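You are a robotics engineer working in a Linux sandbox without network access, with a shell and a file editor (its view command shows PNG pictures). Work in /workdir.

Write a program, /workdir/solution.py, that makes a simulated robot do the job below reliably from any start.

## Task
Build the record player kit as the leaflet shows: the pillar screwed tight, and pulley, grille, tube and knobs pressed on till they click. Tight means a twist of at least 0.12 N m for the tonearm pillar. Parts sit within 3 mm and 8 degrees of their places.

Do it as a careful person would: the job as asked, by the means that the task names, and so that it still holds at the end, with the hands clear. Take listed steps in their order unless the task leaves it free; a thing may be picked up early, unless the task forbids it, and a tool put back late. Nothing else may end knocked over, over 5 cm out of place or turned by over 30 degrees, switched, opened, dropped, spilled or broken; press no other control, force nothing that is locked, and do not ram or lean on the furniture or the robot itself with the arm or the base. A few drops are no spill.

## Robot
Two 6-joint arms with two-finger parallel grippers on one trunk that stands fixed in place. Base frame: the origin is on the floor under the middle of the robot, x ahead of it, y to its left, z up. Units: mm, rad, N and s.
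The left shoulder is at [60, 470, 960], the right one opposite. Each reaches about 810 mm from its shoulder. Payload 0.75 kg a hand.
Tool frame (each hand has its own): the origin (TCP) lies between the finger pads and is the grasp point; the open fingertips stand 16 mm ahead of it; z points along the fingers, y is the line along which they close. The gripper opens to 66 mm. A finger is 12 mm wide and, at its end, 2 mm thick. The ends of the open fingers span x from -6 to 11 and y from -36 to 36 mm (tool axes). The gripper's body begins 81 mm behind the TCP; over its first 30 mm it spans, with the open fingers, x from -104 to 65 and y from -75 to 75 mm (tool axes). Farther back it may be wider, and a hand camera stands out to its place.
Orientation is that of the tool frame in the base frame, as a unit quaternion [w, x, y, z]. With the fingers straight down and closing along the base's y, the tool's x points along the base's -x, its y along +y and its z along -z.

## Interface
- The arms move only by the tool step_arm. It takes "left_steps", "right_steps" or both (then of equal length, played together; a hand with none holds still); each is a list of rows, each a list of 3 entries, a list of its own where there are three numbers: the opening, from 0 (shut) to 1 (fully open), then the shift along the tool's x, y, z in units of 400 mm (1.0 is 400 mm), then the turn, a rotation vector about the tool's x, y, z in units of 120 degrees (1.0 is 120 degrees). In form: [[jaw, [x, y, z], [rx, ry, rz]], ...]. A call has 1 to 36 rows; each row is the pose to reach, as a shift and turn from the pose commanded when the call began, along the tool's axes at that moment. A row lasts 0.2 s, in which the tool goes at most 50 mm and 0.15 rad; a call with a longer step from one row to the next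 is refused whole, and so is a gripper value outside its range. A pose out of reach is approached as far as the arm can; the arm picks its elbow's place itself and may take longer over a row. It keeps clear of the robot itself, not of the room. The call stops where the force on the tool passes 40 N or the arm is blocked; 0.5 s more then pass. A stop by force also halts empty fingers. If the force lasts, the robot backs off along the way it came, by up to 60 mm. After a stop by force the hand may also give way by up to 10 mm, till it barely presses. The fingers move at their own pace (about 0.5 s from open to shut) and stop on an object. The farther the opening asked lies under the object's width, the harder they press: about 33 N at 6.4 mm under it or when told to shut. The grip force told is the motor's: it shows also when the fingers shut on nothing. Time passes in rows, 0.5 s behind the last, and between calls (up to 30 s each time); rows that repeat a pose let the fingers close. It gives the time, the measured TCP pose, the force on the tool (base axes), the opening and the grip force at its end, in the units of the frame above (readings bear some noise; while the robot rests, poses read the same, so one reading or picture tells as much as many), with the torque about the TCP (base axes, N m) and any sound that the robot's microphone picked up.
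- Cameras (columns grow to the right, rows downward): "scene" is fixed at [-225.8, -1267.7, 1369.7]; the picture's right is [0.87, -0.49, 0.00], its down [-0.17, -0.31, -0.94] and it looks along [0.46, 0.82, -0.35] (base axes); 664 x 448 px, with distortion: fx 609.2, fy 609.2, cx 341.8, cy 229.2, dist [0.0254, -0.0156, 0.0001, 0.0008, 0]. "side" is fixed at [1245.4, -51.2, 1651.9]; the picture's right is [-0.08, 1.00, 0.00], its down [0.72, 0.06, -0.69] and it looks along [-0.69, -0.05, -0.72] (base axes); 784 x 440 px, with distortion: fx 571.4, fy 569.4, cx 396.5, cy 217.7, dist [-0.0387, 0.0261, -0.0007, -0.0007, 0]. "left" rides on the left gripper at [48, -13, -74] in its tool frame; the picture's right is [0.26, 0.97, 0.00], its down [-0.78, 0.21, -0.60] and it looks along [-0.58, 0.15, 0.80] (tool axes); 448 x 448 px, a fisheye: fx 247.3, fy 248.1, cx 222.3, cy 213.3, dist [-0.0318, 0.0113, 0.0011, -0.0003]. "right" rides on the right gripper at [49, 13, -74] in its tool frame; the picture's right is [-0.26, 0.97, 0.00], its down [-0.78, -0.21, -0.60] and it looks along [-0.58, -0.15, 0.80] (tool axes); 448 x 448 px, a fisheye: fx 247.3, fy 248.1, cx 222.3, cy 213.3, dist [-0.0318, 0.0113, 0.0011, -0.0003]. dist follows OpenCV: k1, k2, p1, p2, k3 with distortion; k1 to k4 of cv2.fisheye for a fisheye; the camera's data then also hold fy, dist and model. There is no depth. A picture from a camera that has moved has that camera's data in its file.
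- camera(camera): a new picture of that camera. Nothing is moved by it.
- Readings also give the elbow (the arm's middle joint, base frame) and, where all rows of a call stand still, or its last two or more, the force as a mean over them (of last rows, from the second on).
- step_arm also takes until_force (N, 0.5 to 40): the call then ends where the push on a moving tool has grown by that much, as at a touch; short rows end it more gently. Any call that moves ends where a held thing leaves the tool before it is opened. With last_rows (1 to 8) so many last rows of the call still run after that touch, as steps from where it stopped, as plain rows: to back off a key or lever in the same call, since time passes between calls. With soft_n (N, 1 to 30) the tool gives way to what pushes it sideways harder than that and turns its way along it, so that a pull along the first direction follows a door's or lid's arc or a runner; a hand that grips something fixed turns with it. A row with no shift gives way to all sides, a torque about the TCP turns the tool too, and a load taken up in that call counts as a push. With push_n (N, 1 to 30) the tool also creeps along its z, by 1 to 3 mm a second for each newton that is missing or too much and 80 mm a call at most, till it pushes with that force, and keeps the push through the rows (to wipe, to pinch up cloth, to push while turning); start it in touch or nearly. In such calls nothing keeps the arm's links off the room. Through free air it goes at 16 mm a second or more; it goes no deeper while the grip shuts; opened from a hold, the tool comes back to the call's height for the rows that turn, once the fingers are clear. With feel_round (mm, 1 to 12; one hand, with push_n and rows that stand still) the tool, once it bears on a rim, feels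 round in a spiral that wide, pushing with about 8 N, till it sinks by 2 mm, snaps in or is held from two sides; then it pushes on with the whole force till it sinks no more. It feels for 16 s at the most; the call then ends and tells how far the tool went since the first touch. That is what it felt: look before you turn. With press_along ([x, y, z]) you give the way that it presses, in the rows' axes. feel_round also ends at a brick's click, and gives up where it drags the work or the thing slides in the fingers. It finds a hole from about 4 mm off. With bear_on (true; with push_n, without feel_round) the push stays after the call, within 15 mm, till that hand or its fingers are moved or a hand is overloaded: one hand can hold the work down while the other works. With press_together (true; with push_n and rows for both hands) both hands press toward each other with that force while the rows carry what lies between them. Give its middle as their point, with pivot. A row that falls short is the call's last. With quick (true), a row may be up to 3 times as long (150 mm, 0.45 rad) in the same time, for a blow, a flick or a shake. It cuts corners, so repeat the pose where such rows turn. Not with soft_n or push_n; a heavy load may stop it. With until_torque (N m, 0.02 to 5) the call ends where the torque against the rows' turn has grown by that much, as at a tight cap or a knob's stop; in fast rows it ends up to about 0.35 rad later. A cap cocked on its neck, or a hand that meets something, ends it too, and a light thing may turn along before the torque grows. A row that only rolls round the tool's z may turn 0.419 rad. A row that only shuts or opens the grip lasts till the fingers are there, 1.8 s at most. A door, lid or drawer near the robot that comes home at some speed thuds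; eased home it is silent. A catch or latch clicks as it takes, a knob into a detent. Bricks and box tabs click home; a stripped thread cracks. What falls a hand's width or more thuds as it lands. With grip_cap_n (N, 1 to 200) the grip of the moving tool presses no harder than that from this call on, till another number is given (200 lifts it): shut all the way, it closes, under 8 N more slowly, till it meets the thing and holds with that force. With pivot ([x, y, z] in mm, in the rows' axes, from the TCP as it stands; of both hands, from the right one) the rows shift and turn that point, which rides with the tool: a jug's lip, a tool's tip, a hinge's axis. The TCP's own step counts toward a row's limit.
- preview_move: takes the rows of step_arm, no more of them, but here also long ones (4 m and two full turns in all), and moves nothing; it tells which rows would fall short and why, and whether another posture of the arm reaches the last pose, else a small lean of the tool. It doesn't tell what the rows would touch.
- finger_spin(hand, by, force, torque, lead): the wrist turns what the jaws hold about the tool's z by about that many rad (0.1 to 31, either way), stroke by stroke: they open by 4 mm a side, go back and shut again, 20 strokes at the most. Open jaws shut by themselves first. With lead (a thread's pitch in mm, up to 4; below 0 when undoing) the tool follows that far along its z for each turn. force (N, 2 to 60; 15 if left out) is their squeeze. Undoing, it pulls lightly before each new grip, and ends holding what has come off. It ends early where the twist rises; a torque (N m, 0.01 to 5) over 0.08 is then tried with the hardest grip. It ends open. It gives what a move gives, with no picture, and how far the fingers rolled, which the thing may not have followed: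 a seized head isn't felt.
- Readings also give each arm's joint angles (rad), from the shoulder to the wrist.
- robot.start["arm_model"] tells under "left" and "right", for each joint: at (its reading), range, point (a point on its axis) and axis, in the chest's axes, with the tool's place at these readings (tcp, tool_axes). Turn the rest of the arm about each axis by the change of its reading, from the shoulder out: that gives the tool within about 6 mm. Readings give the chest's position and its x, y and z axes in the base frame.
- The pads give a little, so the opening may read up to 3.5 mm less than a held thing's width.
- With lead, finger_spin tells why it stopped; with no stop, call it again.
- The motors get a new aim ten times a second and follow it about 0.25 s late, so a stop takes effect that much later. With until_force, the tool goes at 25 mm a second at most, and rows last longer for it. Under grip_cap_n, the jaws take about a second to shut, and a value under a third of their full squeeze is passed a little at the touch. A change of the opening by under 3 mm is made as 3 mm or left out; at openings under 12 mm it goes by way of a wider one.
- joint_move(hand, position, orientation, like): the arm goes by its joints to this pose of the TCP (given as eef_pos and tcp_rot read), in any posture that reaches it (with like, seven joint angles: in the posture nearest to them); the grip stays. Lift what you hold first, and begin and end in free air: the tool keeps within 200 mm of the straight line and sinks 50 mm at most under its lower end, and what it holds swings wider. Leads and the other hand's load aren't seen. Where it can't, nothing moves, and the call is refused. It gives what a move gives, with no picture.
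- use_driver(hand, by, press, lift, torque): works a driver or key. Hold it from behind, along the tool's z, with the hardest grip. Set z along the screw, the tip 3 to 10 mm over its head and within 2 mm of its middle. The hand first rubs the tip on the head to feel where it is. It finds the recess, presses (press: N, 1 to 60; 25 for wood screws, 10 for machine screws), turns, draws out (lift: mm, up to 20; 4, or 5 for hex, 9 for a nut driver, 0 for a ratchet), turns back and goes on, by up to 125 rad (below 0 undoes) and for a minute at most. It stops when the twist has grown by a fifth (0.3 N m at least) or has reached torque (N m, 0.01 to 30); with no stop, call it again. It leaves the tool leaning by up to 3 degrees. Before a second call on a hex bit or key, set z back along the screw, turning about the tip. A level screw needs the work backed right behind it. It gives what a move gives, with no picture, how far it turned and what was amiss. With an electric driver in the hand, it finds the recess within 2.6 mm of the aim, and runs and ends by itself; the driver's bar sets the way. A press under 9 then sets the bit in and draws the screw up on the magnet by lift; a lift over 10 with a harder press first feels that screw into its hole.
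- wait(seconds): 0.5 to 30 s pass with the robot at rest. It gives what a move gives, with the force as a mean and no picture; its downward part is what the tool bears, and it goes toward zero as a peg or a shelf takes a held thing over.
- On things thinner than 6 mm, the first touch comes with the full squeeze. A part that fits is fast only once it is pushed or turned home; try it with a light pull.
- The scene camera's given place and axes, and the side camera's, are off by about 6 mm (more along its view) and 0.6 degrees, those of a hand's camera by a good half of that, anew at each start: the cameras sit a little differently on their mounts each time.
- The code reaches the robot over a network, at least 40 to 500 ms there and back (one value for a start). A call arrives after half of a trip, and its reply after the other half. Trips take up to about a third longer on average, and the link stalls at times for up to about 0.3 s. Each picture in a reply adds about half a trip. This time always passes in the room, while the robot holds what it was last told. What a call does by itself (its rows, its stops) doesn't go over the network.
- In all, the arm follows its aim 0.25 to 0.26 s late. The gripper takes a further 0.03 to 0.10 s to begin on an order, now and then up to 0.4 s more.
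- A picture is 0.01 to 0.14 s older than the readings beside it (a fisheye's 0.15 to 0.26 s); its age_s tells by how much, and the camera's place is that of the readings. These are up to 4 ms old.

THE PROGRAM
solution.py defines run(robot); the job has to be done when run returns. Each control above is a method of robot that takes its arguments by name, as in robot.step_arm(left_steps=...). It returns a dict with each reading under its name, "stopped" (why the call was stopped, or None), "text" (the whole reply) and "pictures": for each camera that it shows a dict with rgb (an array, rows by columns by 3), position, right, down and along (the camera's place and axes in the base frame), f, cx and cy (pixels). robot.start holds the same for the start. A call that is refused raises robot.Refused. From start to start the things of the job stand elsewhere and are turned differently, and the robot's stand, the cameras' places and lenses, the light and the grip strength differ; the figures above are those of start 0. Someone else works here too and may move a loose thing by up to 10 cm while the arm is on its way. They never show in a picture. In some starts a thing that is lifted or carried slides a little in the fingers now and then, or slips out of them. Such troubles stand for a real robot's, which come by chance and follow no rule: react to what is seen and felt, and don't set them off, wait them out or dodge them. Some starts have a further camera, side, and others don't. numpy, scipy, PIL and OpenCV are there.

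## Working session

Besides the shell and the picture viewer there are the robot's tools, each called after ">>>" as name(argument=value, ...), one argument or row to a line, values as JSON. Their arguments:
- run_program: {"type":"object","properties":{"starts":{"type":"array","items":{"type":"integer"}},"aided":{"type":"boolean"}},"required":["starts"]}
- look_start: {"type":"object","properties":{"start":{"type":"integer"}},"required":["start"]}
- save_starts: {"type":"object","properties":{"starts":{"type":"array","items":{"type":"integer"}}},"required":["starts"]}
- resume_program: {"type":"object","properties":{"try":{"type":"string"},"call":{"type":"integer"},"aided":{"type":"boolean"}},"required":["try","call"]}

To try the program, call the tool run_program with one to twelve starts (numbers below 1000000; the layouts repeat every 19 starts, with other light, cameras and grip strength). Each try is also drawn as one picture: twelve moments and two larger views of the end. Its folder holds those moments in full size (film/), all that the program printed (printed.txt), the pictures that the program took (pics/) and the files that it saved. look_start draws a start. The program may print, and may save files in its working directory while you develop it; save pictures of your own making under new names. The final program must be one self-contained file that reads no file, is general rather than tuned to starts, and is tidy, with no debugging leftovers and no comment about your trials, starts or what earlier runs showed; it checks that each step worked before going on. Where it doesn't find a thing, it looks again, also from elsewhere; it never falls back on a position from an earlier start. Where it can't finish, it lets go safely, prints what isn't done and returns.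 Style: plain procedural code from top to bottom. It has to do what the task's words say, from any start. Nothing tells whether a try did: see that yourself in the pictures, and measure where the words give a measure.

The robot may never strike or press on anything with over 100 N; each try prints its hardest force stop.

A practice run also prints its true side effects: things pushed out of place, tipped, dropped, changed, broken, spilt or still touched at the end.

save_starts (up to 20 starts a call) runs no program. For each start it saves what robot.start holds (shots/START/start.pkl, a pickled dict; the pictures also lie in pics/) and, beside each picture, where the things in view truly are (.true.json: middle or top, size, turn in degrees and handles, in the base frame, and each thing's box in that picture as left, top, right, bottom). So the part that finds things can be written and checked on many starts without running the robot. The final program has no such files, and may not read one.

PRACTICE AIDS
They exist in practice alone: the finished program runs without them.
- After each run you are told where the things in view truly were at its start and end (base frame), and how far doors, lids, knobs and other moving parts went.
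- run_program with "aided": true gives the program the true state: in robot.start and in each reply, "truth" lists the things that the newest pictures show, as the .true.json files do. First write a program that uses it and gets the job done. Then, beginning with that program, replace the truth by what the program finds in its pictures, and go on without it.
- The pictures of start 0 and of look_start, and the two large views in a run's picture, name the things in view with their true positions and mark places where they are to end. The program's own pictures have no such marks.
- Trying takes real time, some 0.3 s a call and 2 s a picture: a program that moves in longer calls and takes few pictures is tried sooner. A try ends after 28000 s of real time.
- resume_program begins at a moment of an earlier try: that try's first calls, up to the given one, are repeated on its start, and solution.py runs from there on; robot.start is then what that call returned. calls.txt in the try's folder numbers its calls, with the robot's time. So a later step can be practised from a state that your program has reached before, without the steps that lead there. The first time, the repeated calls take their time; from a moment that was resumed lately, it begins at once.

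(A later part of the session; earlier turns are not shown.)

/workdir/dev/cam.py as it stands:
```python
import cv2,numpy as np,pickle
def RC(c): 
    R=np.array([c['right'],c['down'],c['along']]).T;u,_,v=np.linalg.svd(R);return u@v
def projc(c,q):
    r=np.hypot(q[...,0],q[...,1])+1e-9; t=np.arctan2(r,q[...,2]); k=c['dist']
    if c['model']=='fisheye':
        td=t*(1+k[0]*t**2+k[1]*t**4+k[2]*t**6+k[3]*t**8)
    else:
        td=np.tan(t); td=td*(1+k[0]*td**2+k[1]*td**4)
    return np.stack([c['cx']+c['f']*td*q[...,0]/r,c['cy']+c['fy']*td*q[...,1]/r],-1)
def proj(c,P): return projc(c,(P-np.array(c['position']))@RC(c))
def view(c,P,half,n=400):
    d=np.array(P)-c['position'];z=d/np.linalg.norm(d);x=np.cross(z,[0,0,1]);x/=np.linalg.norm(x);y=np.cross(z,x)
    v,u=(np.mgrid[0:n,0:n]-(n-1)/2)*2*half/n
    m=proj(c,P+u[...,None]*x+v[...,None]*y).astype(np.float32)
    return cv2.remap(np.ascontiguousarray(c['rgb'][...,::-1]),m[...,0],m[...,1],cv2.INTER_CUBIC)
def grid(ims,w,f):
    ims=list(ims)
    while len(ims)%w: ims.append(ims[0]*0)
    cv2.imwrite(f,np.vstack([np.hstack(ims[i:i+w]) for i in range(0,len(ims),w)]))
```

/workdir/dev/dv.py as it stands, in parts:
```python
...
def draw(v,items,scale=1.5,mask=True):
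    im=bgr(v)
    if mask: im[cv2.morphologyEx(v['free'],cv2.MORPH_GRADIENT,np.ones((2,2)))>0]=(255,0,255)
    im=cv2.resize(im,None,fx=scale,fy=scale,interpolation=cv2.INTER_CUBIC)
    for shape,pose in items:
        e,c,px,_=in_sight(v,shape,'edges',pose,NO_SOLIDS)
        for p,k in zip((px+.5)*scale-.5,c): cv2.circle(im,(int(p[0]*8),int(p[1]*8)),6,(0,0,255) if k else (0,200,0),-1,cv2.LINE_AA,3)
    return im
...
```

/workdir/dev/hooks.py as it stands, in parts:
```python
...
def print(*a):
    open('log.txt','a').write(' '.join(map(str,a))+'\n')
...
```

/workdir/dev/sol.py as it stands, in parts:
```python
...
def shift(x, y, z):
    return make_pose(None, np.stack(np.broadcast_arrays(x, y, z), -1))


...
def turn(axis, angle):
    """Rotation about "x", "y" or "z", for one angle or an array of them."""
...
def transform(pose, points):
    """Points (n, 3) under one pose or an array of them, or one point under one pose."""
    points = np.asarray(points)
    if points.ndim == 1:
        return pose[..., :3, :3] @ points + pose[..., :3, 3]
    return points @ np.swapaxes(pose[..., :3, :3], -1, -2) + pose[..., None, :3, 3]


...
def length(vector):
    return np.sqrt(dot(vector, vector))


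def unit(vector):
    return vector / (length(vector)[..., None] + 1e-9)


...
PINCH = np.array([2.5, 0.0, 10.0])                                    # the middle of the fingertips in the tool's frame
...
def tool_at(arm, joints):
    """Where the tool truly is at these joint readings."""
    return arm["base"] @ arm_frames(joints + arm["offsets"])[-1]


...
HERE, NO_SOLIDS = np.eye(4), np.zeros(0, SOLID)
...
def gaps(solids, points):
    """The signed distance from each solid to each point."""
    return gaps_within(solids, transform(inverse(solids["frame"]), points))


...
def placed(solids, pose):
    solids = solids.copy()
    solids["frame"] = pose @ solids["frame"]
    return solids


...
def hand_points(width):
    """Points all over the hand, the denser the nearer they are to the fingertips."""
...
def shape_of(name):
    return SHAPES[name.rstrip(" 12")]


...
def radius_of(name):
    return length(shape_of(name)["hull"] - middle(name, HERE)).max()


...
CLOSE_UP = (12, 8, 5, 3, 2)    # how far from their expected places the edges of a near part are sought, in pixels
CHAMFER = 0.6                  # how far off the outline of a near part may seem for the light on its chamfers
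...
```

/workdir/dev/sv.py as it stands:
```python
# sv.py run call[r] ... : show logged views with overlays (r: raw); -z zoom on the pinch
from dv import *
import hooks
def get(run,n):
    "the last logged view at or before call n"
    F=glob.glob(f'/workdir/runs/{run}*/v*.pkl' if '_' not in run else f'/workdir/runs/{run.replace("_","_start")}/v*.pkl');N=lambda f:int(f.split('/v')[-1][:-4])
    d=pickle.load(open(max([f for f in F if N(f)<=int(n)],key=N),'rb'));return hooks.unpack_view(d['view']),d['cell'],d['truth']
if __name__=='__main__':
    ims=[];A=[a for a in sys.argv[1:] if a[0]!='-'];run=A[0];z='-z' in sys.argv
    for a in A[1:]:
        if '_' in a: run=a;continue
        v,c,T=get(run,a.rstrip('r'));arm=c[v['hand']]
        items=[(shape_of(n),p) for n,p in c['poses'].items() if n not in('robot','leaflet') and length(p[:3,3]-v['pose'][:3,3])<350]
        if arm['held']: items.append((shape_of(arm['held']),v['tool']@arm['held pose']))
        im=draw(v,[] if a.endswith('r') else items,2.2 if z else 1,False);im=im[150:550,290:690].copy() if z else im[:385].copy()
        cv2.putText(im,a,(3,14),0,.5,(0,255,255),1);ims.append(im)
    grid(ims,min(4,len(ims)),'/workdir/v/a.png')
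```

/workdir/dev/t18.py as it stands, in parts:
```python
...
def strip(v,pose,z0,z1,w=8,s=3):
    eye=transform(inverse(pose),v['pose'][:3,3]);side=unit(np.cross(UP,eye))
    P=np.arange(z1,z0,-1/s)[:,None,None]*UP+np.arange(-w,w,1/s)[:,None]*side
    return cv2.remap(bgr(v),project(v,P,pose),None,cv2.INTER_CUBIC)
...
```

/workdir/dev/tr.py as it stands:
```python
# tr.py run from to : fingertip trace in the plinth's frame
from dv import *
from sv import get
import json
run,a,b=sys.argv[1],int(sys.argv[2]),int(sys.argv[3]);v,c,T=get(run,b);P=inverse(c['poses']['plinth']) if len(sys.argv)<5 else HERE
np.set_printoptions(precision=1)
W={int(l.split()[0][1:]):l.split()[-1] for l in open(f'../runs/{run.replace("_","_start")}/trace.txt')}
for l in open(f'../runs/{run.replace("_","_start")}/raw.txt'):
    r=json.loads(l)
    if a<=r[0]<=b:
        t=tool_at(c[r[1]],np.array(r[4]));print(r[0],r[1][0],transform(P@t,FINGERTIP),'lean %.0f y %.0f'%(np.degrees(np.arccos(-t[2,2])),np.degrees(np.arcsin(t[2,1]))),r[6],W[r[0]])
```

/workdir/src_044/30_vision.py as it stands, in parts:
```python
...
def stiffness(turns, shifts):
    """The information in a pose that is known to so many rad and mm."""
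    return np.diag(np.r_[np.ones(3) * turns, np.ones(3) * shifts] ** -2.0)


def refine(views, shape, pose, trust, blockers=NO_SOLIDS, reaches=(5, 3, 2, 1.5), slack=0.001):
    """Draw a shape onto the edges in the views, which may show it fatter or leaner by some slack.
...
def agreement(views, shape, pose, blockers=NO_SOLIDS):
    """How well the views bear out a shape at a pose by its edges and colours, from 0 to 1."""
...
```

```bash
cd /workdir/dev && export OMP_NUM_THREADS=1; python3 tr.py 045_7607 1186 1212 base; echo; python3 tr.py 045_7613 978 995 base; echo;  python3 tr.py 045_7604 1651 1674; rm -f ../v/a.png; python3 sv.py 045_7613 987 993 996 1000 045_7607 1196 1210 1213 1216 045_7604 1655 1676 1679 1682
```

```text
1186 r [ 273.8 -216.8  766.5] lean 29 y 0 [0.6, 1.3, 1.5] 32.8
1187 r [ 275.  -218.7  762.2] lean 29 y -0 [0.8, 2.0, 1.5] 32.8
1188 r [ 275.2 -221.7  758. ] lean 29 y -0 [-0.3, 1.0, 3.2] 32.8
1189 r [ 276.9 -223.9  753.8] lean 29 y -0 [0.9, 1.8, 1.5] 32.8
1190 r [ 277.  -225.8  749.6] lean 29 y -0 [0.1, 0.8, 1.4] 32.8
1191 r [ 277.6 -226.9  748.2] lean 29 y -0 [0.8, 2.6, 3.2] 22.9
1192 r [ 279.5 -224.6  794. ] lean 29 y 0 [0.2, 0.6, -3.7] 22.9
1193 r [233.9 165.2 796.1] lean 30 y -1 [-2.7, -6.6, 0.8] 22.9
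1195 r [233.7 164.8 795.9] lean 30 y -0 [1.3, 3.3, 0.0] 22.9
1197 r [234.3 161.4 771.1] lean 29 y 0 [-2.2, -3.3, 1.8] 22.9
1198 r [234.9 160.9 767.5] lean 29 y -0 [-1.7, -3.0, 2.5] 22.9
1199 r [235.1 162.3 766.2] lean 30 y -0 [0.3, 1.8, 2.6] 22.9
1200 r [235.1 162.  761.7] lean 30 y -0 [1.0, 2.3, 1.6] 22.9
1201 r [234.7 161.8 758.2] lean 30 y -0 [0.5, 2.0, 1.9] 22.9
1202 r [234.7 158.  749.4] lean 29 y -0 [-1.7, -3.6, 2.0] 22.9
1203 r [235.4 160.  748.4] lean 29 y -0 [-4.8, -10.5, 3.3] 22.9
1204 r [235.  162.9 748.1] lean 30 y -0 [-2.3, -5.1, 3.9] 22.9
1205 r [235.  162.9 748. ] lean 30 y -0 [-2.5, -5.7, 4.8] 22.9
1206 r [235.6 161.6 744.4] lean 29 y -0 [-0.8, -2.9, 2.0] 32.8
1207 r [243.  140.8 781.8] lean 29 y -0 [3.6, 9.7, -2.9] 32.8
1208 r [364.9 -76.  891. ] lean 11 y 9 [0.4, 0.5, 2.1] 65.8
1210 r [364.  -76.1 889.9] lean 11 y 9 [1.5, 1.3, -0.4] 65.8
1212 r [240.2 -32.5 896.2] lean 40 y 37 [-0.1, -0.3, 1.1] 65.8

978 r [ 745.  -315.1  752.3] lean 52 y 1 [-7.7, -3.2, 4.1] 39.4
979 r [ 748.9 -315.8  750.1] lean 52 y 2 [-8.0, -2.9, 3.0] 39.4
980 r [ 752.3 -315.8  749.1] lean 52 y 2 [-8.5, -2.9, 3.3] 39.4
981 r [ 753.1 -317.1  746.3] lean 52 y 2 [-8.7, -2.1, 3.9] 39.4
982 r [ 753.1 -317.3  745.4] lean 52 y 1 [-6.8, -2.7, 3.8] 23.2
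983 r [ 752.2 -319.3  785.8] lean 52 y 1 [3.6, 1.4, -4.0] 23.2
984 r [518.   -2.8 788.6] lean 53 y 0 [-3.4, -2.9, 1.7] 23.2
986 r [520.5  -1.4 791.3] lean 53 y -0 [-4.7, -3.3, 0.8] 23.2
988 r [531.3  -0.2 790.7] lean 85 y 0 [-9.5, -8.8, 16.7] 23.2
989 r [531.    1.1 791.1] lean 85 y -1 [-10.9, -9.8, 20.0] 23.2
990 r [530.9   1.3 791.2] lean 85 y -0 [0.1, 1.9, 1.5] 33.2
991 r [509.4 -34.5 790.1] lean 84 y -1 [7.4, 6.0, 1.7] 33.2
992 r [ 383.6 -144.   902.5] lean 9 y 0 [-3.3, -2.4, 0.5] 66.0
993 r [ 383.8 -143.8  902.4] lean 9 y -0 [-2.9, -3.4, 0.5] 66.0
995 r [255.9  -6.6 874.3] lean 40 y 27 [1.3, 6.3, -1.7] 66.0

1652 r [118.  -40.2  64.9] lean 7 y -0 [-0.2, -0.1, 1.7] 65.8
1653 r [118.1 -40.   64.1] lean 7 y 0 [0.0, 0.8, 1.3] 65.8
1655 r [117.9 -39.5  63.1] lean 7 y -0 [-0.2, 0.7, 2.3] 0.0
1656 r [117.3 -39.5  34.7] lean 7 y -0 [0.9, 1.5, 1.3] 0.0
1657 r [117.4 -39.7  31.9] lean 7 y -0 [0.6, 1.2, 2.8] 0.0
1658 r [117.4 -39.8  28.6] lean 7 y -0 [-0.3, 1.6, 2.3] 0.0
1659 r [117.8 -38.7  25.3] lean 7 y -0 [0.0, 0.8, 2.2] 0.0
1660 r [118.7 -39.   22.3] lean 7 y 0 [0.1, 0.6, 1.5] 0.0
1661 r [118.6 -39.5  21.6] lean 7 y 0 [-0.5, -0.8, 6.2] 0.0
1662 r [118.9 -39.1  21.6] lean 7 y 0 [0.2, 2.2, 8.8] 0.0
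1663 r [119.6 -37.9  21.2] lean 7 y -0 [0.6, 1.5, 10.8] 0.0
1664 r [119.5 -37.9  21.2] lean 7 y -0 [1.9, 3.8, 15.3] 0.0
1665 r [119.6 -37.8  21.2] lean 7 y -0 [1.0, 3.1, 17.7] 0.0
1666 r [119.5 -37.8  21.2] lean 7 y -0 [1.9, 5.5, 23.3] 0.0
1667 r [119.5 -37.8  21.2] lean 7 y -0 [2.7, 4.7, 22.9] 0.0
1668 r [119.5 -37.7  21.1] lean 7 y -0 [1.9, 4.2, 24.0] 0.0
1669 r [119.6 -37.8  21.1] lean 7 y -0 [2.1, 4.7, 15.8] 0.0
1670 r [119.6 -37.8  21.1] lean 7 y -0 [1.8, 4.0, 14.7] 0.0
1671 r [128.1 -24.3  40.5] lean 2 y -1 [0.3, -0.8, -2.6] 0.0
1672 r [134.7 -17.2  57.3] lean 19 y -17 [-1.5, -5.0, 0.6] 65.8
1674 r [128.9 -27.3  76.6] lean 17 y -14 [-0.4, 1.7, -2.9] 65.8
```

View /workdir/v/a.png

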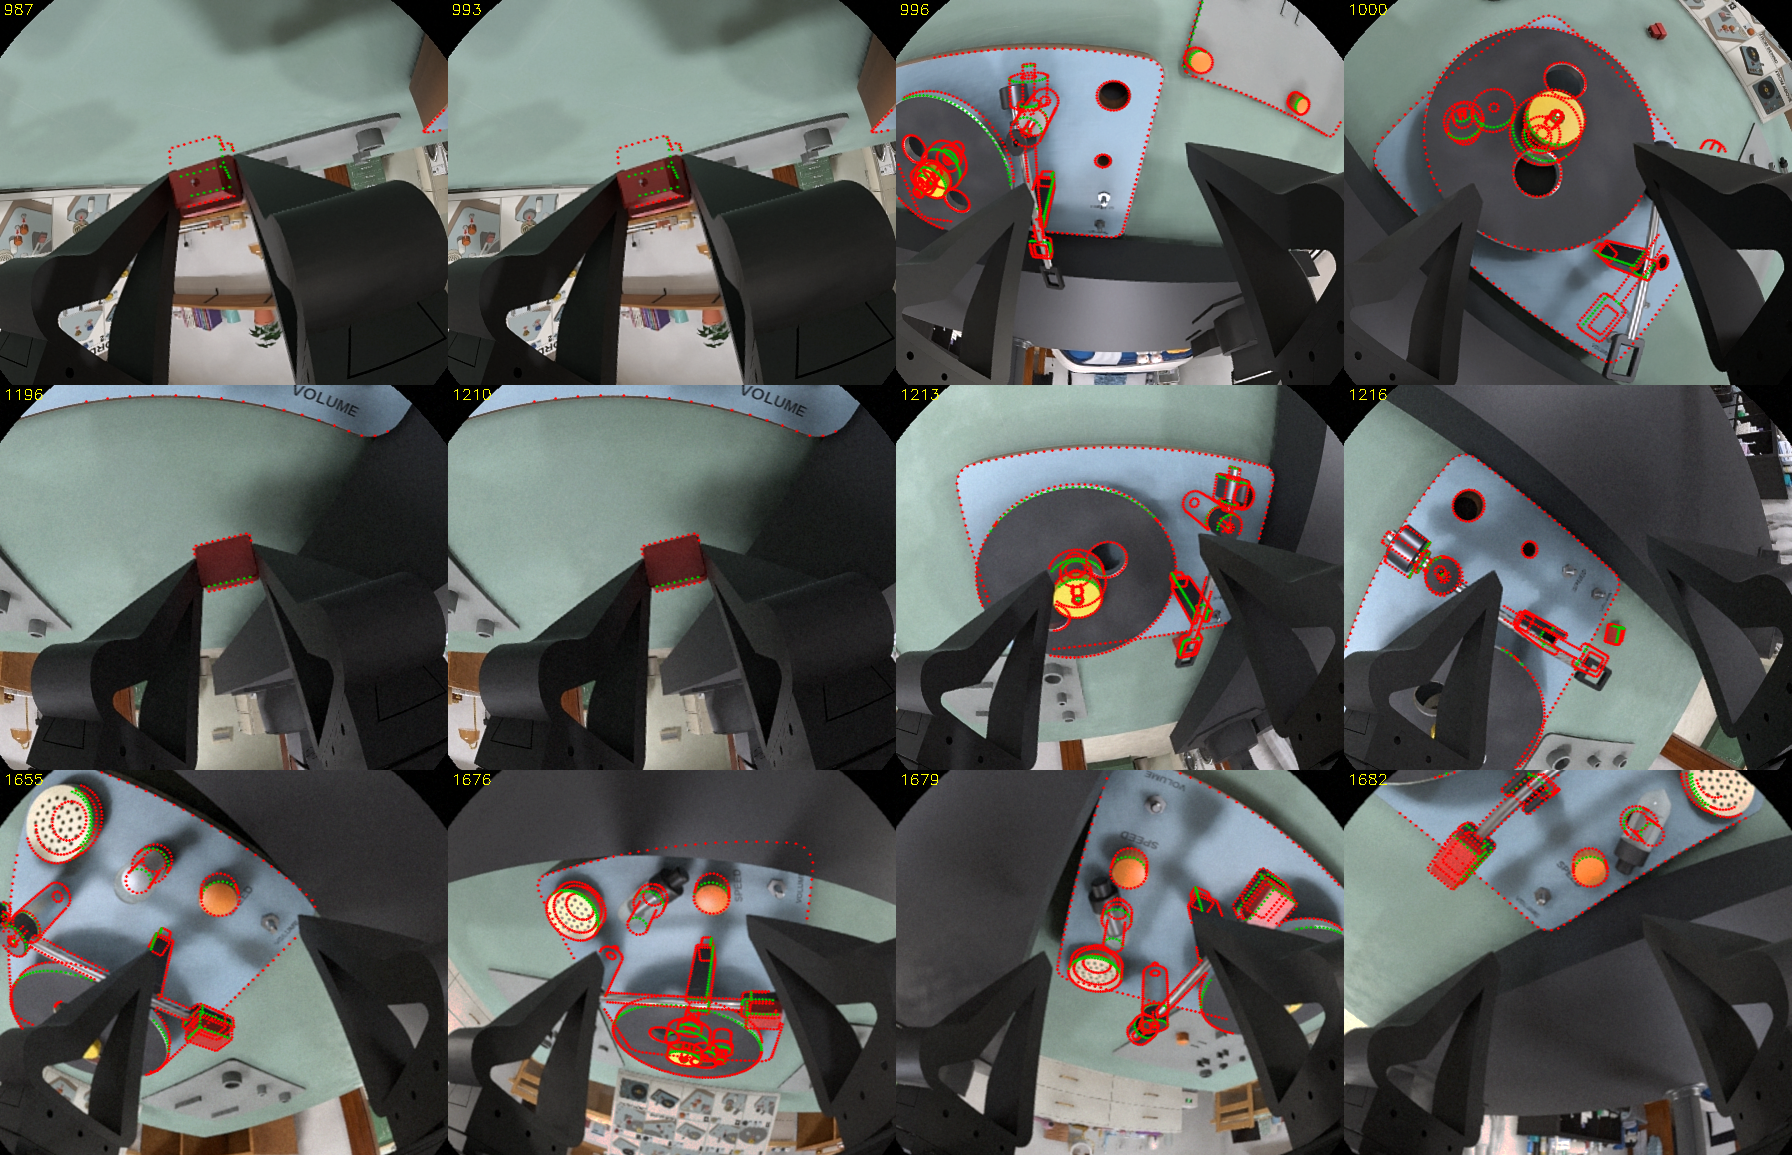

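```bash
cd /workdir/dev && export OMP_NUM_THREADS=1; grep -n "^#16\(6[6-9]\|7[0-3]\)" ../runs/045_start7604/trace.txt | cut -c1-400; sed -n '1666,1674p' ../runs/045_start7604/calls.txt | cut -c1-400; cat > t24.py <<'E'
from dv import *
from sv import get
import json
run,a,b=sys.argv[1],int(sys.argv[2]),int(sys.argv[3]);v,c,T=get(run,a)
np.set_printoptions(precision=2,suppress=True)
for l in open(f'../runs/{run.replace("_","_start")}/raw.txt'):
    r=json.loads(l)
    if a<=r[0]<=b:
        t=tool_at(c[r[1]],np.array(r[4]));P=hand_points(float(sys.argv[4]));out=[]
        for n,p in c['poses'].items():
            g=gaps(placed(shape_of(n)['solids'],p),transform(t,P)).min(0)
            if g.min()<25: out.append((n,round(float(g.min())),P[g.argmin()].round().tolist()))
        print(r[0],np.array(r[4]),r[6],out)
E
python3 t24.py 045_7607 1196 1207 30; python3 t24.py 045_7604 1666 1673 30; cat hooks.py
```

```text
1349:#1666 r n2 daim [-0.1  7.1  5.3  0.2  1.9 -0.1] dq [-0.2  0.1 -0.2  0.   0.1 -0.2] lead [ 0.2 -0.1  0.2 -0.  -0.1  0.2] F [1.9, 5.5, 23.3] w 0.0
1350:#1667 r n2 daim [-0.2  7.5  4.6  0.2  2.2 -0.2] dq [ 0.   0.  -0.1 -0.1  0.1  2.8] lead [-0.  -0.   0.1  0.1 -0.1 -2.8] F [2.7, 4.7, 22.9] w 0.0
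1351:#1668 r n2 daim [ -0.1 -37.4 -27.2  -1.5 -16.7  -0.1] dq [-0.1 -0.1  0.6  0.1 -0.6 -2.9] lead [  0.  -44.7 -32.6  -1.7 -18.4  -0.1] F [1.9, 4.2, 24.0] w 0.0
1352:#1669 r n2 daim [  0.  -21.7 -10.7  -0.3  -1.2   0. ] dq [ 0.3  0.2 -0.3 -0.   0.2  0.3] lead [-0.3 -0.2  0.3  0.  -0.2 -0.3] F [2.1, 4.7, 15.8] w 0.0
1353:#1670 r n2 daim [0. 0. 0. 0. 0. 0.] dq [0. 0. 0. 0. 0. 0.] lead [-0.3 -0.2  0.3  0.  -0.2 -0.3] F [1.8, 4.0, 14.7] w 0.0
1354:#1671 r n5 daim [ -0.1 -86.1 -50.    5.1 116.7  -9.6] dq [ -0.4 -29.9 -24.9   9.2 137.3  -6.1] lead [  0.  -56.6 -24.6  -4.1 -21.5  -3.8] F [0.3, -0.8, -2.6] w 0.0
1355:#1672 r n10 daim [ 106.7  129.5 -218.6 -231.4  362.4  943.1] dq [ 102.6  106.5 -216.  -222.5  357.9  930. ] lead [  4.2 -32.3 -27.2 -10.8 -19.6   8.4] F [-1.5, -5.0, 0.6] w 65.8
1666 2454.5 s step_arm
1667 2455.6 s step_arm
1668 2456.8 s step_arm
1669 2457.9 s step_arm
1670 2459.0 s step_arm
1671 2460.7 s step_arm
1672 2463.6 s step_arm
1673 2464.5 s joint_move
1674 2465.4 s step_arm
1197 [ 1.17  1.05  0.82  0.53  0.93 -0.97] [-2.2, -3.3, 1.8] [('robot', 20, [25.0, 75.0, -75.0]), ('plinth', 24, [15.0, 34.0, -19.0]), ('tonearm', 3, [66.0, 0.0, -95.0])]
1198 [ 1.17  1.06  0.83  0.53  0.92 -0.98] [-1.7, -3.0, 2.5] [('robot', 20, [25.0, 75.0, -75.0]), ('plinth', 21, [15.0, 34.0, -19.0]), ('rest', 25, [66.0, 26.0, -95.0]), ('tonearm', 0, [66.0, 0.0, -95.0])]
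1199 [ 1.17  1.06  0.82  0.53  0.91 -0.98] [0.3, 1.8, 2.6] [('robot', 20, [25.0, 75.0, -75.0]), ('plinth', 21, [17.0, 39.0, -29.0]), ('tonearm', -2, [66.0, 0.0, -95.0])]
1200 [ 1.17  1.07  0.83  0.54  0.9  -0.99] [1.0, 2.3, 1.6] [('robot', 20, [-25.0, 75.0, -75.0]), ('plinth', 17, [17.0, 39.0, -29.0]), ('tonearm', 1, [66.0, 0.0, -95.0])]
1201 [ 1.17  1.07  0.83  0.54  0.9  -0.99] [0.5, 2.0, 1.9] [('robot', 16, [-25.0, 75.0, -75.0]), ('plinth', 15, [17.0, 39.0, -29.0]), ('tonearm', 4, [66.0, 0.0, -95.0])]
1202 [ 1.17  1.09  0.83  0.53  0.9  -0.99] [-1.7, -3.6, 2.0] [('robot', 8, [-25.0, 75.0, -75.0]), ('plinth', 7, [17.0, 39.0, -29.0]), ('rest', 23, [66.0, 26.0, -95.0]), ('tonearm', 11, [25.0, 0.0, -102.0])]
1203 [ 1.17  1.1   0.81  0.53  0.9  -0.99] [-4.8, -10.5, 3.3] [('robot', 8, [-25.0, 75.0, -75.0]), ('plinth', 9, [17.0, 39.0, -29.0]), ('rest', 24, [66.0, 26.0, -95.0]), ('tonearm', 11, [25.0, 0.0, -102.0])]
1204 [ 1.17  1.1   0.82  0.55  0.88 -1.  ] [-2.3, -5.1, 3.9] [('robot', 7, [-25.0, 75.0, -75.0]), ('plinth', 8, [20.0, 44.0, -40.0]), ('tonearm', 11, [25.0, 0.0, -102.0])]
1205 [ 1.17  1.1   0.82  0.55  0.89 -1.  ] [-2.5, -5.7, 4.8] [('robot', 7, [-25.0, 75.0, -75.0]), ('plinth', 9, [20.0, 44.0, -40.0]), ('tonearm', 11, [25.0, 0.0, -102.0])]
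1206 [ 1.17  1.1   0.82  0.54  0.88 -1.  ] [-0.8, -2.9, 2.0] [('robot', 4, [-25.0, 75.0, -75.0]), ('plinth', 5, [20.0, 44.0, -40.0]), ('rest', 25, [66.0, 26.0, -95.0]), ('tonearm', 9, [25.0, 0.0, -102.0])]
1207 [ 1.14  0.96  0.98  0.55  0.88 -1.03] [3.6, 9.7, -2.9] [('plinth', 17, [12.0, 25.0, -2.0]), ('platter', 24, [66.0, -26.0, -72.0]), ('rest', 14, [66.0, 26.0, -95.0]), ('tonearm', 1, [66.0, 0.0, -72.0])]
1666 [ 1.24  0.58  1.56 -0.03  0.94  0.22] [1.9, 5.5, 23.3] [('robot', 9, [15.0, 34.0, -19.0]), ('plinth', 14, [3.0, -15.0, 16.0]), ('rest', 21, [-17.0, -39.0, -29.0]), ('tube', 2, [15.0, -34.0, -19.0]), ('knob 1', 5, [3.0, 15.0, 16.0])]
1667 [ 1.24  0.58  1.56 -0.03  0.94  0.22] [2.7, 4.7, 22.9] [('robot', 9, [15.0, 34.0, -19.0]), ('plinth', 14, [3.0, -15.0, 16.0]), ('rest', 21, [-17.0, -39.0, -29.0]), ('tube', 2, [15.0, -34.0, -19.0]), ('knob 1', 5, [3.0, 15.0, 16.0])]
1668 [ 1.24  0.58  1.56 -0.03  0.94  0.22] [1.9, 4.2, 24.0] [('robot', 9, [15.0, 34.0, -19.0]), ('plinth', 14, [3.0, -15.0, 16.0]), ('rest', 21, [-17.0, -39.0, -29.0]), ('tube', 2, [15.0, -34.0, -19.0]), ('knob 1', 5, [3.0, 15.0, 16.0])]
1669 [ 1.24  0.58  1.56 -0.03  0.94  0.22] [2.1, 4.7, 15.8] [('robot', 9, [15.0, 34.0, -19.0]), ('plinth', 14, [3.0, -15.0, 16.0]), ('rest', 21, [-17.0, -39.0, -29.0]), ('tube', 2, [15.0, -34.0, -19.0]), ('knob 1', 5, [3.0, 15.0, 16.0])]
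1670 [ 1.24  0.58  1.56 -0.03  0.94  0.22] [1.8, 4.0, 14.7] [('robot', 9, [15.0, 34.0, -19.0]), ('plinth', 14, [3.0, -15.0, 16.0]), ('rest', 21, [-17.0, -39.0, -29.0]), ('tube', 2, [15.0, -34.0, -19.0]), ('knob 1', 5, [3.0, 15.0, 16.0])]
1671 [ 1.24  0.55  1.53 -0.02  1.07  0.21] [0.3, -0.8, -2.6] [('robot', 14, [12.0, 25.0, -2.0]), ('tube', 0, [11.0, -22.0, 5.0]), ('knob 1', 23, [-2.0, 15.0, 16.0])]
1672 [ 1.34  0.66  1.32 -0.24  1.43  1.14] [-1.5, -5.0, 0.6] [('robot', 21, [12.0, 25.0, -2.0]), ('tube', 11, [-2.0, -18.0, 16.0])]
import pickle,numpy as np,time,os,glob,json
np.set_printoptions(precision=1,suppress=True,linewidth=220)
def print(*a):
    open('log.txt','a').write(' '.join(map(str,a))+'\n')
def pv(v):
    m=float(v['rgb'].max());return dict(v,rgb=(v['rgb']*(255/m)+.5).astype(np.uint8),scale=m/255)
def pack(cell,views=True):
    c={k:v for k,v in cell.items() if k not in('robot',)};c['reply']={'clock':cell['reply'].get('clock')}
    c['views']=[v.get('file') or pv(v) for v in cell['views']] if views else []
    for h in('left','right'):
        c[h]=dict(c[h])
        if 'open view' in c[h]: c[h]['open view']={k:v for k,v in c[h]['open view'].items() if k!='rgb'}
    return c
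def unpack_view(v):
    if isinstance(v,str): v=dict(pickle.load(open(v,'rb'))['view'],file=v)
    v['rgb']=v['rgb'].astype(np.float32)*np.float32(v['scale']);return v
def load(f):
    c=pickle.load(open(f,'rb'));c['views']=[unpack_view(v) for v in c['views']];return c
IDX='/workdir/dev/index.txt'
def key(c): return [*c['left']['read'][:3,3],*c['right']['read'][:3,3]]
S={'n':0,'truth':{},'t0':time.time()}
def checkpoint(cell,label):
    f=os.path.abspath('ck%d.pkl'%S['arm_n']);pickle.dump(pack(cell),open(f,'wb'))
    open(IDX,'a').write(json.dumps([f,S['arm_n'],key(cell)])+'\n');print('== %s: call %d, clock %.0f, cpu %.0f, real %.0f'%(label,S['arm_n'],cell['reply']['clock'],time.process_time(),time.time()-S['t0']))
def resume(robot,G):
    st=robot.start
    if st['clock']<1: return None
    k=np.r_[st['left_eef_pos'],st['right_eef_pos']];I=[json.loads(l) for l in open(IDX)];I=[i for i in I if os.path.exists(i[0])][::-1]
    f,n,kk=min(I,key=lambda i:round(np.abs(k-i[2]).sum(),1));print('resume',f,n,np.abs(k-kk).max().round(1));S['n']=S['arm_n']=n
    cell=load(f);cell['robot']=robot;cell.setdefault('fitted',{});cell.setdefault('clicks',0);cell.setdefault('failed',[]);cell.setdefault('amiss',{});cell.setdefault('fast',{n:True for n in cell['fitted']})
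    if '/dev/cell' in f: cell['poses']=pickle.load(open(f.replace('/cell','/found'),'rb'))
    for h in('left','right'): cell[h].setdefault('drift',9)
    for v in cell['views']: G['place_view'](cell[v['hand']],v)
    G['note_readings'](cell,st);return cell
def wrap(robot,G):
    for m in('step_arm','joint_move','camera','finger_spin','wait','preview_move','use_driver'):
        def mk(m,f):
            def g(**k):
                S['n']+=1;r=f(**k)
                if m not in('camera','preview_move'): S['arm_n']=S['n']
                if m=='camera': S['truth']={**S['truth'],**{t['name']:t for t in r.get('truth',[])}}
                extra={a:b for a,b in r.items() if a not in('text','clock','pictures','truth') and not a.startswith(('left','right','chest','stops so')) and b}
                if extra or m=='finger_spin' or 'push_n' in k: print('  #%d'%S['n'],' | '.join(l for l in r['text'].split('\n') if not l.startswith(('left','right','chest','clock','stops so'))).replace('; the commanded pose is now the measured one','').replace('it sank and bears again, or is held from two sides','SANK').replace('tool went since the first touch','went').replace('stopped in row','row'))
                return r
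            return g
        setattr(robot,m,mk(m,getattr(robot,m)))
    look=G['look']
    def look2(cell,hand):
        v=look(cell,hand);f=os.path.abspath('v%d.pkl'%S['n']);c=pack(cell,False);c.pop('sightings');c.pop('truth',0)
        pickle.dump({'view':pv(v),'cell':c,'truth':S['truth']},open(f,'wb'));v['file']=f;return v
    G['look']=look2
def spy(G,name,fmt):
    f=G[name]
    def g(*a,**k):
        r=f(*a,**k);s=fmt(r,*a,**k)
        if s: print('  #%d %s %s'%(S['n'],name,s))
        return r
    G[name]=g
TN={'speaker':'small speaker','tonearm':'tonearm','motor':'small motor','tube':'amplifier tube'}
def truth_of(T,n):
    r=[t for t in T if (t['name']==TN[n] if n in TN else n.split()[0] in t['name'])];return r[-1] if r and 'knob' not in n else None
def true_miss(G,n):
    T=list(S['truth'].values());t,p=truth_of(T,n),truth_of(T,'plinth')
    if t and p: return 'TRUE %s tilt %s'%(G['transform'](G['inverse'](G['on_table'](*p['centre'][:2],np.radians(p['yaw']))),np.array(t['centre'])),t.get('tilt'))
def true_off(G,c,n):
    T=list(S['truth'].values());t,p=truth_of(T,n),truth_of(T,'plinth')
    if n not in c['poses']: return 'NOT FOUND true %s'%(t and [t['centre'],t.get('tilt')])
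    m=G['middle'](n,c['poses'][n]);tilt=np.degrees(np.arccos(c['poses'][n][2,2].clip(-1,1)))
    return 'at %s t%.0f'%(m.round(),tilt)+(' true off %s t%s'%((t['centre']-m).round(),t.get('tilt')) if t else '')
def spies(G):
    G['print']=print
    tw=lambda p:G['to_twist'](p)*[57.3,57.3,57.3,1,1,1];tr=G['transform'];inv=G['inverse']
    ag=G['agreement'];A=[]
    def ag2(*a,**k):
        r=ag(*a,**k);A.append(r);del A[:-12];return r
    G['agreement']=ag2
    spy(G,'grasp',lambda r,c,h,g,*a:'seen %.2f miss %s width %s'%(A[-1] if A else 0,tr(inv(g)@c[h]['tool'],G['PINCH'])-G['PINCH'],c[h]['width']))
    spy(G,'plan_pick',lambda r,c,n:'%s %s w%d/%d pitch %.0f lean %.0f cost %.1f %s'%(n,r['hand'],r['width'],r['span'],np.degrees(np.arccos(-r['hold'][2,2].clip(-1,1))),np.degrees(np.arccos(-r['tool'][2,2].clip(-1,1))),r['cost'],true_off(G,c,n)))
    spy(G,'plan_put',lambda r,c,h,s:'%s lean %.0f'%('seat' if r[1] else 'stop %s'%r[0][:2,3].round(),np.degrees(np.arccos(-(r[0]@inv(c[h]['held pose']))[2,2].clip(-1,1)))))
    spy(G,'plan_slide',lambda r,c,s:'%s %s -> %s (goal %s)'%(r[0]+' web %s lean %.0f'%(r[1][:2,3].round(),np.degrees(np.arccos(-r[1][2,2].clip(-1,1)))),r[3][0,:2,3],r[3][-1,:2,3],s[-1,:2,3]))
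    spy(G,'locate_plinth',lambda r,c,h:'%s yaw %.1f'%(c['poses']['plinth'][:2,3],np.degrees(G['heading'](c['poses']['plinth'][:3,0]))))
    spy(G,'candidates',lambda r,c,n,v:'%s %s'%(n,[round(float(x[0]),2) for x in r[:3]]) if not r or r[0][0]<.3 else '');spy(G,'rake',lambda r,c,n:n)
    spy(G,'examine',lambda r,c,n,*a:'%s %.2f'%(n,r[0])+(' ends %.2f %.2f'%tuple(A[-2:]) if n in('hub','pillar') else ''))
    spy(G,'spot',lambda r,c,n,v,l:n+' '+true_off(G,c,n))
    spy(G,'put_aside',lambda r,*a:'ok')
    spy(G,'inspect',lambda r,c,n:'%s %.2f at %s err %s %s'%(n,max(A[-len(np.arange(0,G['KIT'][n]['depth']+3,4)):]),G['middle'](n,c['fitted'][n]),np.array(G['seat_error'](c,n))*[1,1,57.3],true_miss(G,n)) if n in c['fitted'] else '%s NOT SEEN %s'%(n,true_miss(G,n)))
    spy(G,'track_plinth',lambda r,*a:'NONE' if r is None else '')
    f=G['sight_held']
    def sh(c,v):
        a=c[v['hand']];p=a['held pose'];f(c,v);print('  #%d held %.2f moved %s w %s tilt %.0f/%s'%(S['n'],ag([v],G['shape_of'](a['held']),v['tool']@a['held pose']),tw(G['shift'](*-G['PINCH'])@a['held pose']@inv(p)@G['shift'](*G['PINCH']))[[1,3,5]],a['width'],np.degrees(np.arccos(min(1,(a['tool']@a['held pose'])[2,2]))),(truth_of(S['truth'].values(),a['held']) or {}).get('tilt')))
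    G['sight_held']=sh
    eh=G['empty_hands']
    def eh2(c):
        eh(c)
        if S.get('ck')!=S['arm_n'] and not c['views']: S['ck']=S['arm_n'];checkpoint(c,next((s for s in G['STEPS'] if s not in c['done']),'end'))
        if os.path.exists('STOP') or os.path.exists('/workdir/dev/STOP'): G['PATIENCE']=0;raise G['Setback']('dev stop')
    G['empty_hands']=eh2
    pl=G['play']
    def play(c,h,aims,**k):
        a=c[h];a0,j0=a['aim'],a['joints'];r=pl(c,h,aims,**k)
        open('trace.txt','a').write('#%d %s n%d daim %s dq %s lead %s F %s w %s\n'%(S['n'],h[0],len(aims),(a['aim']-a0)*1e3,(a['joints']-j0)*1e3,(a['aim']-a['joints']-G['sag'](a,a['joints']))*1e3,c['reply'][h+'_ft_force'],a['width']))
        R=c['reply'];open('raw.txt','a').write(json.dumps([S['n'],h,a['held'],list(a['aim']),list(a['joints']),R[h+'_joint angles'],R[h+'_ft_force'],R[h+'_torque'],list(a['push'])])+'\n')
        return r
    G['play']=play
```

```bash
cd /workdir/dev && export OMP_NUM_THREADS=1; python3 - <<'E'
import re,glob
n=0
for f in sorted(glob.glob('../runs/04[3-9]*/log.txt')):
    cur=None
    for l in open(f):
        m=re.match(r'  #(\d+) plan_pick (\w+)',l)
        if m: cur=m[2]
        m=re.match(r'  #(\d+) held (\S+) moved \[\s*(\S+)\s+(\S+)\s+(\S+?)\s*\] w (\S+) tilt (\S+)',l)
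        if m:
            n+=1
            if abs(float(m[3]))>7 or max(abs(float(m[4])),abs(float(m[5])))>4: print(f[8:21],cur,l.strip())
print(n)
E
cat t15.py; for r in 7604 7606 7607 7618; do grep "cartridge" ../runs/045_start$r/log.txt | grep "==\|plan_pick" | cut -c1-130; grep "plan_put stop" ../runs/045_start$r/log.txt; done
```

```text
043_start5711 cartridge #907 held 0.40 moved [-0.   0.8 -4.9] w 16.8 tilt 1/1
043_start5714 bush #319 held 0.59 moved [12.6 -1.3 -0.3] w 26.9 tilt 12/3
043_start5715 counterweight #1885 held 0.40 moved [ 1.9 -3.   4.2] w 22.5 tilt 92/60
043_start5717 hub #617 held 0.40 moved [ 0.4 -0.5  4.2] w 48.7 tilt 1/1
043_start5717 counterweight #999 held 0.36 moved [ 2.6 -0.9  4.2] w 22.7 tilt 87/11
044_start5701 adapter #641 held 0.30 moved [-12.3   1.1  -0.2] w 36.8 tilt 13/7
044_start5704 tonearm #965 held 0.35 moved [-14.2   1.7  -0. ] w 20.8 tilt 14/3
044_start5704 cartridge #1260 held 0.45 moved [-0.1 -1.4  4.4] w 22.7 tilt 1/0
044_start5706 cartridge #1130 held 0.56 moved [-28.7   0.5  -0.5] w 16.8 tilt 20/8
044_start5716 None #202 held 0.32 moved [-0.6  0.7  6.3] w 28.4 tilt 81/81
045_start7606 bush #276 held 0.49 moved [-12.6  -2.2  -0.8] w 26.7 tilt 12/0
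045_start7606 platter #573 held 0.65 moved [-10.8   1.6   1. ] w 44.1 tilt 11/11
045_start7607 pulley #465 held 0.43 moved [-12.8  -0.6  -0.3] w 12.8 tilt 13/0
045_start7609 pulley #426 held 0.16 moved [-0.1 -4.2  0.6] w 12.6 tilt 0/1
045_start7613 cartridge #987 held 0.19 moved [29.1 -2.5 -1.1] w 23.2 tilt 103/89
045_start7615 pulley #438 held 0.52 moved [12.7  0.1  0.2] w 12.7 tilt 13/1
045_start7615 knob #1625 held 0.43 moved [0.1 1.3 5.4] w 21.7 tilt 1/None
045_start7618 counterweight #994 held 0.40 moved [ 1.1 -2.2  4.3] w 22.8 tilt 89/23
045_start7618 cartridge #1108 held 0.60 moved [ 0.5 -0.1  4.4] w 22.8 tilt 74/73
045_start7618 knob #1452 held 0.42 moved [-12.9  -1.   -0.8] w 21.7 tilt 14/None
1014
from dv import *
import hooks
c=hooks.load('../runs/043_start5718/ck540.pkl');name='platter'
holds,widths,poor=holds_of(name)
pitch=np.degrees(np.arcsin(holds[:,2,0])).round();print(pitch,poor.round(1),sep='\n')
left={h:seating_costs(c,h,name,holds,widths)[1].min(1) for h in HANDS}
for h in HANDS: print(h,left[h].round(1));print(' grasp',grasp_costs(c,h,name,c['poses'][name],holds,widths)[1].min(1).round(1))
for hands in (HANDS[:1],HANDS[1:],HANDS):
    P=staging_poses(c,hands,name);print(hands,P[0][:3,3],len(P))
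    for h in hands: print('  ',h,np.min([grasp_costs(c,h,name,p,holds,widths)[1].min(1) for p in P],0).round(1))
print({k:v[:3,3].round() for k,v in c['poses'].items() if k not in KIT})
  #1181 plan_pick cartridge right w24/24 pitch 45 lean 45 cost 12.8 at [ 541. -315.  758.] t0 true off [-6. -4.  0.] t0
== cartridge: call 1206, clock 1750, cpu 165, real 3091
  #1226 plan_pick cartridge left w24/24 pitch 75 lean 1 cost 4.7 at [264. 168. 748.] t74 true off [ 1.  3. -0.] t74
== cartridge: call 1252, clock 1826, cpu 177, real 3185
  #1273 plan_pick cartridge left w24/24 pitch 38 lean 36 cost 1.9 at [248. 152. 748.] t74 true off [ 0. -1. -0.] t74
== cartridge: call 1351, clock 1976, cpu 187, real 3707
  #276 plan_put stop [246. 148.] lean 49
  #472 plan_put stop [282. 207.] lean 38
  #582 plan_put stop [282. 207.] lean 45
  #1192 plan_put stop [265. 166.] lean 29
  #1239 plan_put stop [250. 153.] lean 1
  #1402 plan_put stop [ 289. -243.] lean 39
  #996 plan_pick cartridge right w24/24 pitch 45 lean 46 cost 18.4 at [ 538. -374.  758.] t1 true off [ 3. 10.  0.] t0
== cartridge: call 1019, clock 1436, cpu 177, real 2594
  #1038 plan_pick cartridge left w24/24 pitch 68 lean 6 cost 10.0 at [232. 168. 748.] t74 true off [-12.   3.  -0.] t74
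== cartridge: call 1065, clock 1510, cpu 190, real 2681
  #1085 plan_pick cartridge left w24/24 pitch 38 lean 36 cost 2.0 at [296. 216. 748.] t74 true off [-11.   3.  -0.] t74
== cartridge: call 1154, clock 1653, cpu 202, real 3187
  #361 plan_put stop [ 277. -242.] lean 23
  #717 plan_put stop [ 271. -227.] lean 8
  #1007 plan_put stop [233. 166.] lean 29
  #1051 plan_put stop [298. 217.] lean 6
  #1201 plan_put stop [ 271. -227.] lean 22
  #1130 plan_pick cartridge right w24/24 pitch 120 lean 46 cost 24.6 at [ 704. -156.  748.] t74 true off [ 1.  4. -0.] t74
== cartridge: call 1158, clock 1543, cpu 195, real 2793
  #1179 plan_pick cartridge right w24/24 pitch 45 lean 29 cost 18.8 at [ 280. -232.  748.] t74 true off [ 1.  1. -0.] t74
== cartridge: call 1207, clock 1618, cpu 207, real 2894
  #590 plan_put stop [276. 207.] lean 23
  #828 plan_put stop [ 271. -211.] lean 7
  #1144 plan_put stop [ 279. -230.] lean 46
  #1192 plan_put stop [233. 166.] lean 29
  #1035 plan_pick cartridge right w24/24 pitch 45 lean 46 cost 21.6 at [ 673. -294.  758.] t2 true off [ 5.  8. -0.] t0
== cartridge: call 1062, clock 1472, cpu 169, real 2632
  #1082 plan_pick cartridge left w24/24 pitch 68 lean 6 cost 10.0 at [232. 168. 748.] t74 true off [ 3.  5. -0.] t74
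== cartridge: call 1117, clock 1555, cpu 182, real 2725
  #1138 plan_pick cartridge left w24/24 pitch 30 lean 44 cost 2.0 at [296. 216. 748.] t74 true off [ 0.  4. -0.] t74
== cartridge: call 1207, clock 1697, cpu 194, real 3249
  #1046 plan_put stop [233. 166.] lean 29
  #1104 plan_put stop [298. 217.] lean 6
```

```bash
cd /workdir/dev && export OMP_NUM_THREADS=1; cat > t25.py <<'E'
from dv import *
from sv import get
import re
np.set_printoptions(precision=2,suppress=True,linewidth=200)
def fits_of(cell,view):
    arm = cell[view["hand"]]
    shape, pose = shape_of(arm["held"]), arm["held pose"]
    pinch = shift(*-PINCH) @ pose
    lever = np.kron(np.eye(2), pinch[:3, :3])
    lever[3:, :3] = np.cross(pinch[:3, 3], pinch[:3, :3].T).T
    broadside = length(np.cross(unit(arm["mount"][:3, 3] - PINCH), pose[:3, 2]))
    swing = 0.01 + 0.1 * broadside ** 4 + 0.03 * (radius_of(arm["held"]) > 28)
    trust = lever.T @ stiffness([0.004, swing, 0.004], [1.5, 0.4, 1.5]) @ lever
    slips = [HERE, *turn("y", [-0.5, -0.22, 0.22, 0.5]), *shift([-5, 5, 0, 0], 0, [0, 0, -5, 5])]
    fits = [refine([view], shape, view["tool"] @ shift(*PINCH) @ slip @ pinch, trust, NO_SOLIDS, CLOSE_UP, CHAMFER)[0] for slip in slips]
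    return fits,np.array([agreement([view], shape, fit) for fit in fits])
ims=[]
for f in sorted(glob.glob('../runs/039*/log.txt')+glob.glob('../runs/04[3-9]*/log.txt')):
    for l in open(f):
        m=re.match(r'  #(\d+) held (\S+) moved \[\s*(\S+)\s+(\S+)\s+(\S+?)\s*\] w (\S+) tilt (\S+)',l)
        if m and abs(float(m[3]))>7:
            run=f.split('/')[2].replace('start','');v,c,T=get(run,m[1]);F,s=fits_of(c,v);n=c[v['hand']]['held']
            print(run,n,m[1],m[3],m[7],s)
            for k in (0,s.argmax()):
                im=draw(v,[(shape_of(n),F[k])],2.2,False)[230:530,340:640].copy();cv2.putText(im,'%s %s %d'%(run[4:],m[7],k),(3,14),0,.5,(0,255,255),1);ims.append(im)
grid(ims,6,'/workdir/v/a.png')
E
rm -f ../v/a.png; python3 t25.py; sed -n '/^def refine/,/^def search/p' ../src/30_vision.py
```

```text
039_5700 pulley 411 12.7 13/0 [0.39 0.16 0.26 0.55 0.08 0.34 0.01 0.29 0.4 ]
039_5701 adapter 569 -12.5 13/6 [0.08 0.21 0.23 0.03 0.02 0.07 0.08 0.2  0.15]
039_5702 counterweight 1854 28.8 61/17 [0.06 0.05 0.04 0.16 0.17 0.12 0.04 0.04 0.02]
039_5703 bush 360 12.6 12/1 [0.38 0.13 0.31 0.53 0.39 0.45 0.26 0.26 0.44]
039_5706 platter 920 10.8 11/12 [0.6  0.1  0.19 0.63 0.18 0.31 0.52 0.47 0.3 ]
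039_5706 platter 991 9.3 9/10 [0.51 0.11 0.18 0.63 0.18 0.32 0.24 0.44 0.63]
039_5706 platter 1042 11.1 11/11 [0.41 0.14 0.16 0.61 0.2  0.24 0.33 0.19 0.44]
039_5706 platter 1102 18.4 19/19 [0.18 0.12 0.15 0.63 0.27 0.2  0.16 0.14 0.19]
039_5706 platter 1162 13.9 14/14 [0.21 0.14 0.16 0.64 0.22 0.23 0.19 0.18 0.23]
043_5714 bush 319 12.6 12/3 [0.46 0.36 0.54 0.6  0.47 0.54 0.02 0.32 0.45]
044_5701 adapter 641 -12.3 13/7 [0.11 0.26 0.3  0.11 0.08 0.08 0.2  0.2  0.11]
044_5704 tonearm 965 -14.2 14/3 [0.21 0.22 0.36 0.09 0.09 0.1  0.08 0.19 0.18]
044_5706 cartridge 1130 -28.7 20/8 [0.41 0.56 0.51 0.48 0.24 0.31 0.04 0.3  0.14]
045_7606 bush 276 -12.6 12/0 [0.36 0.37 0.49 0.34 0.07 0.34 0.01 0.32 0.22]
045_7606 platter 573 -10.8 11/11 [0.66 0.15 0.65 0.11 0.08 0.37 0.27 0.65 0.66]
045_7607 pulley 465 -12.8 13/0 [0.31 0.32 0.43 0.15 0.07 0.02 0.01 0.24 0.32]
045_7613 cartridge 987 29.1 103/89 [0.06 0.12 0.06 0.04 0.19 0.13 0.02 0.15 0.03]
045_7615 pulley 438 12.7 13/1 [0.4  0.18 0.25 0.53 0.26 0.02 0.19 0.33 0.44]
045_7618 knob 1 1452 -12.9 14/None [0.16 0.14 0.42 0.07 0.28 0.26 0.01 0.03 0.29]
def refine(views, shape, pose, trust, blockers=NO_SOLIDS, reaches=(5, 3, 2, 1.5), slack=0.001):
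    """Draw a shape onto the edges in the views, which may show it fatter or leaner by some slack.
    Gives its pose and the information that they hold on it."""
    start, swell, trust = pose, 0.0, block_diag(trust, slack ** -2)
    for reach in reaches:
        moves, worth, offsets, strength = map(np.concatenate, zip(*[edge_clues(view, shape, pose, blockers, reach, swell) for view in views]))
        rows, change, strayed = np.arange(len(moves)), np.zeros(7), np.r_[to_twist(inverse(start) @ pose), swell]
        for spread in reach * np.array([0.7, 0.6, 0.5, 0.4, 0.35]):
            pull = strength / (1 + ((offsets - (moves @ change)[:, None]) / spread) ** 2) ** 1.5
            best = pull.argmax(1)
            weighted = moves.T * (worth * pull[rows, best] / spread ** 2)
            information = weighted @ moves
            change = np.linalg.solve(information + trust, weighted @ offsets[rows, best] - trust @ strayed)
        pose, swell = pose @ from_twist(change), swell + change[6]
    return pose, information[:6, :6]


def agreement(views, shape, pose, blockers=NO_SOLIDS):
    """How well the views bear out a shape at a pose by its edges and colours, from 0 to 1."""
    found, sought, alike, tried = 0.0, 5.0, 0.0, 1.0
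    for view in views:
        _, worth, offsets, strength = edge_clues(view, shape, pose, blockers, 2)
        found += worth @ (strength * np.exp(-0.5 * offsets ** 2)).max(1)
        sought += worth.sum()
        skin, _, pixels, _ = in_sight(view, shape, "skin", pose, blockers)
        alike += likeness(sample(view["rgb"], pixels), skin["finish"]).sum()
        tried += len(skin)
    return found / sought * alike / tried


def floor_maps(view, centre, count, grain, finishes):
    """A view laid onto a level grid: its edges in eight directions and its likeness to some finishes.
    Each map is zero where the view tells nothing."""
    steps = np.arange(-2 * count, 2 * count + 1) * grain / 2
    pixels = project(view, centre + np.stack(np.broadcast_arrays(steps[:, None], steps, 0), -1))
    colours = cv2.GaussianBlur(sample(view["rgb"], pixels), (3, 3), 0.6)
    by_x, by_y = np.gradient(colours, axis=(0, 1))
    cosine, sine = dot(by_x, by_x) - dot(by_y, by_y), 2 * dot(by_x, by_y)
    size = np.hypot(cosine, sine) + 0.04 ** 2
    maps = [cv2.dilate(np.maximum(cosine * c + sine * s, 0) ** 2 / size ** 2, np.ones((3, 3)))[::2, ::2] - 0.25
            for c, s, _ in level(np.arange(8) * np.pi / 4).tolist()]
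    maps += [likeness(colours[::2, ::2], finish) - 0.6 for finish in finishes]
    return np.array(maps, np.float32) * sample(view["free"], pixels[::2, ::2], cv2.INTER_NEAREST)


def search(views, shape, poses, span, grain, count):
```

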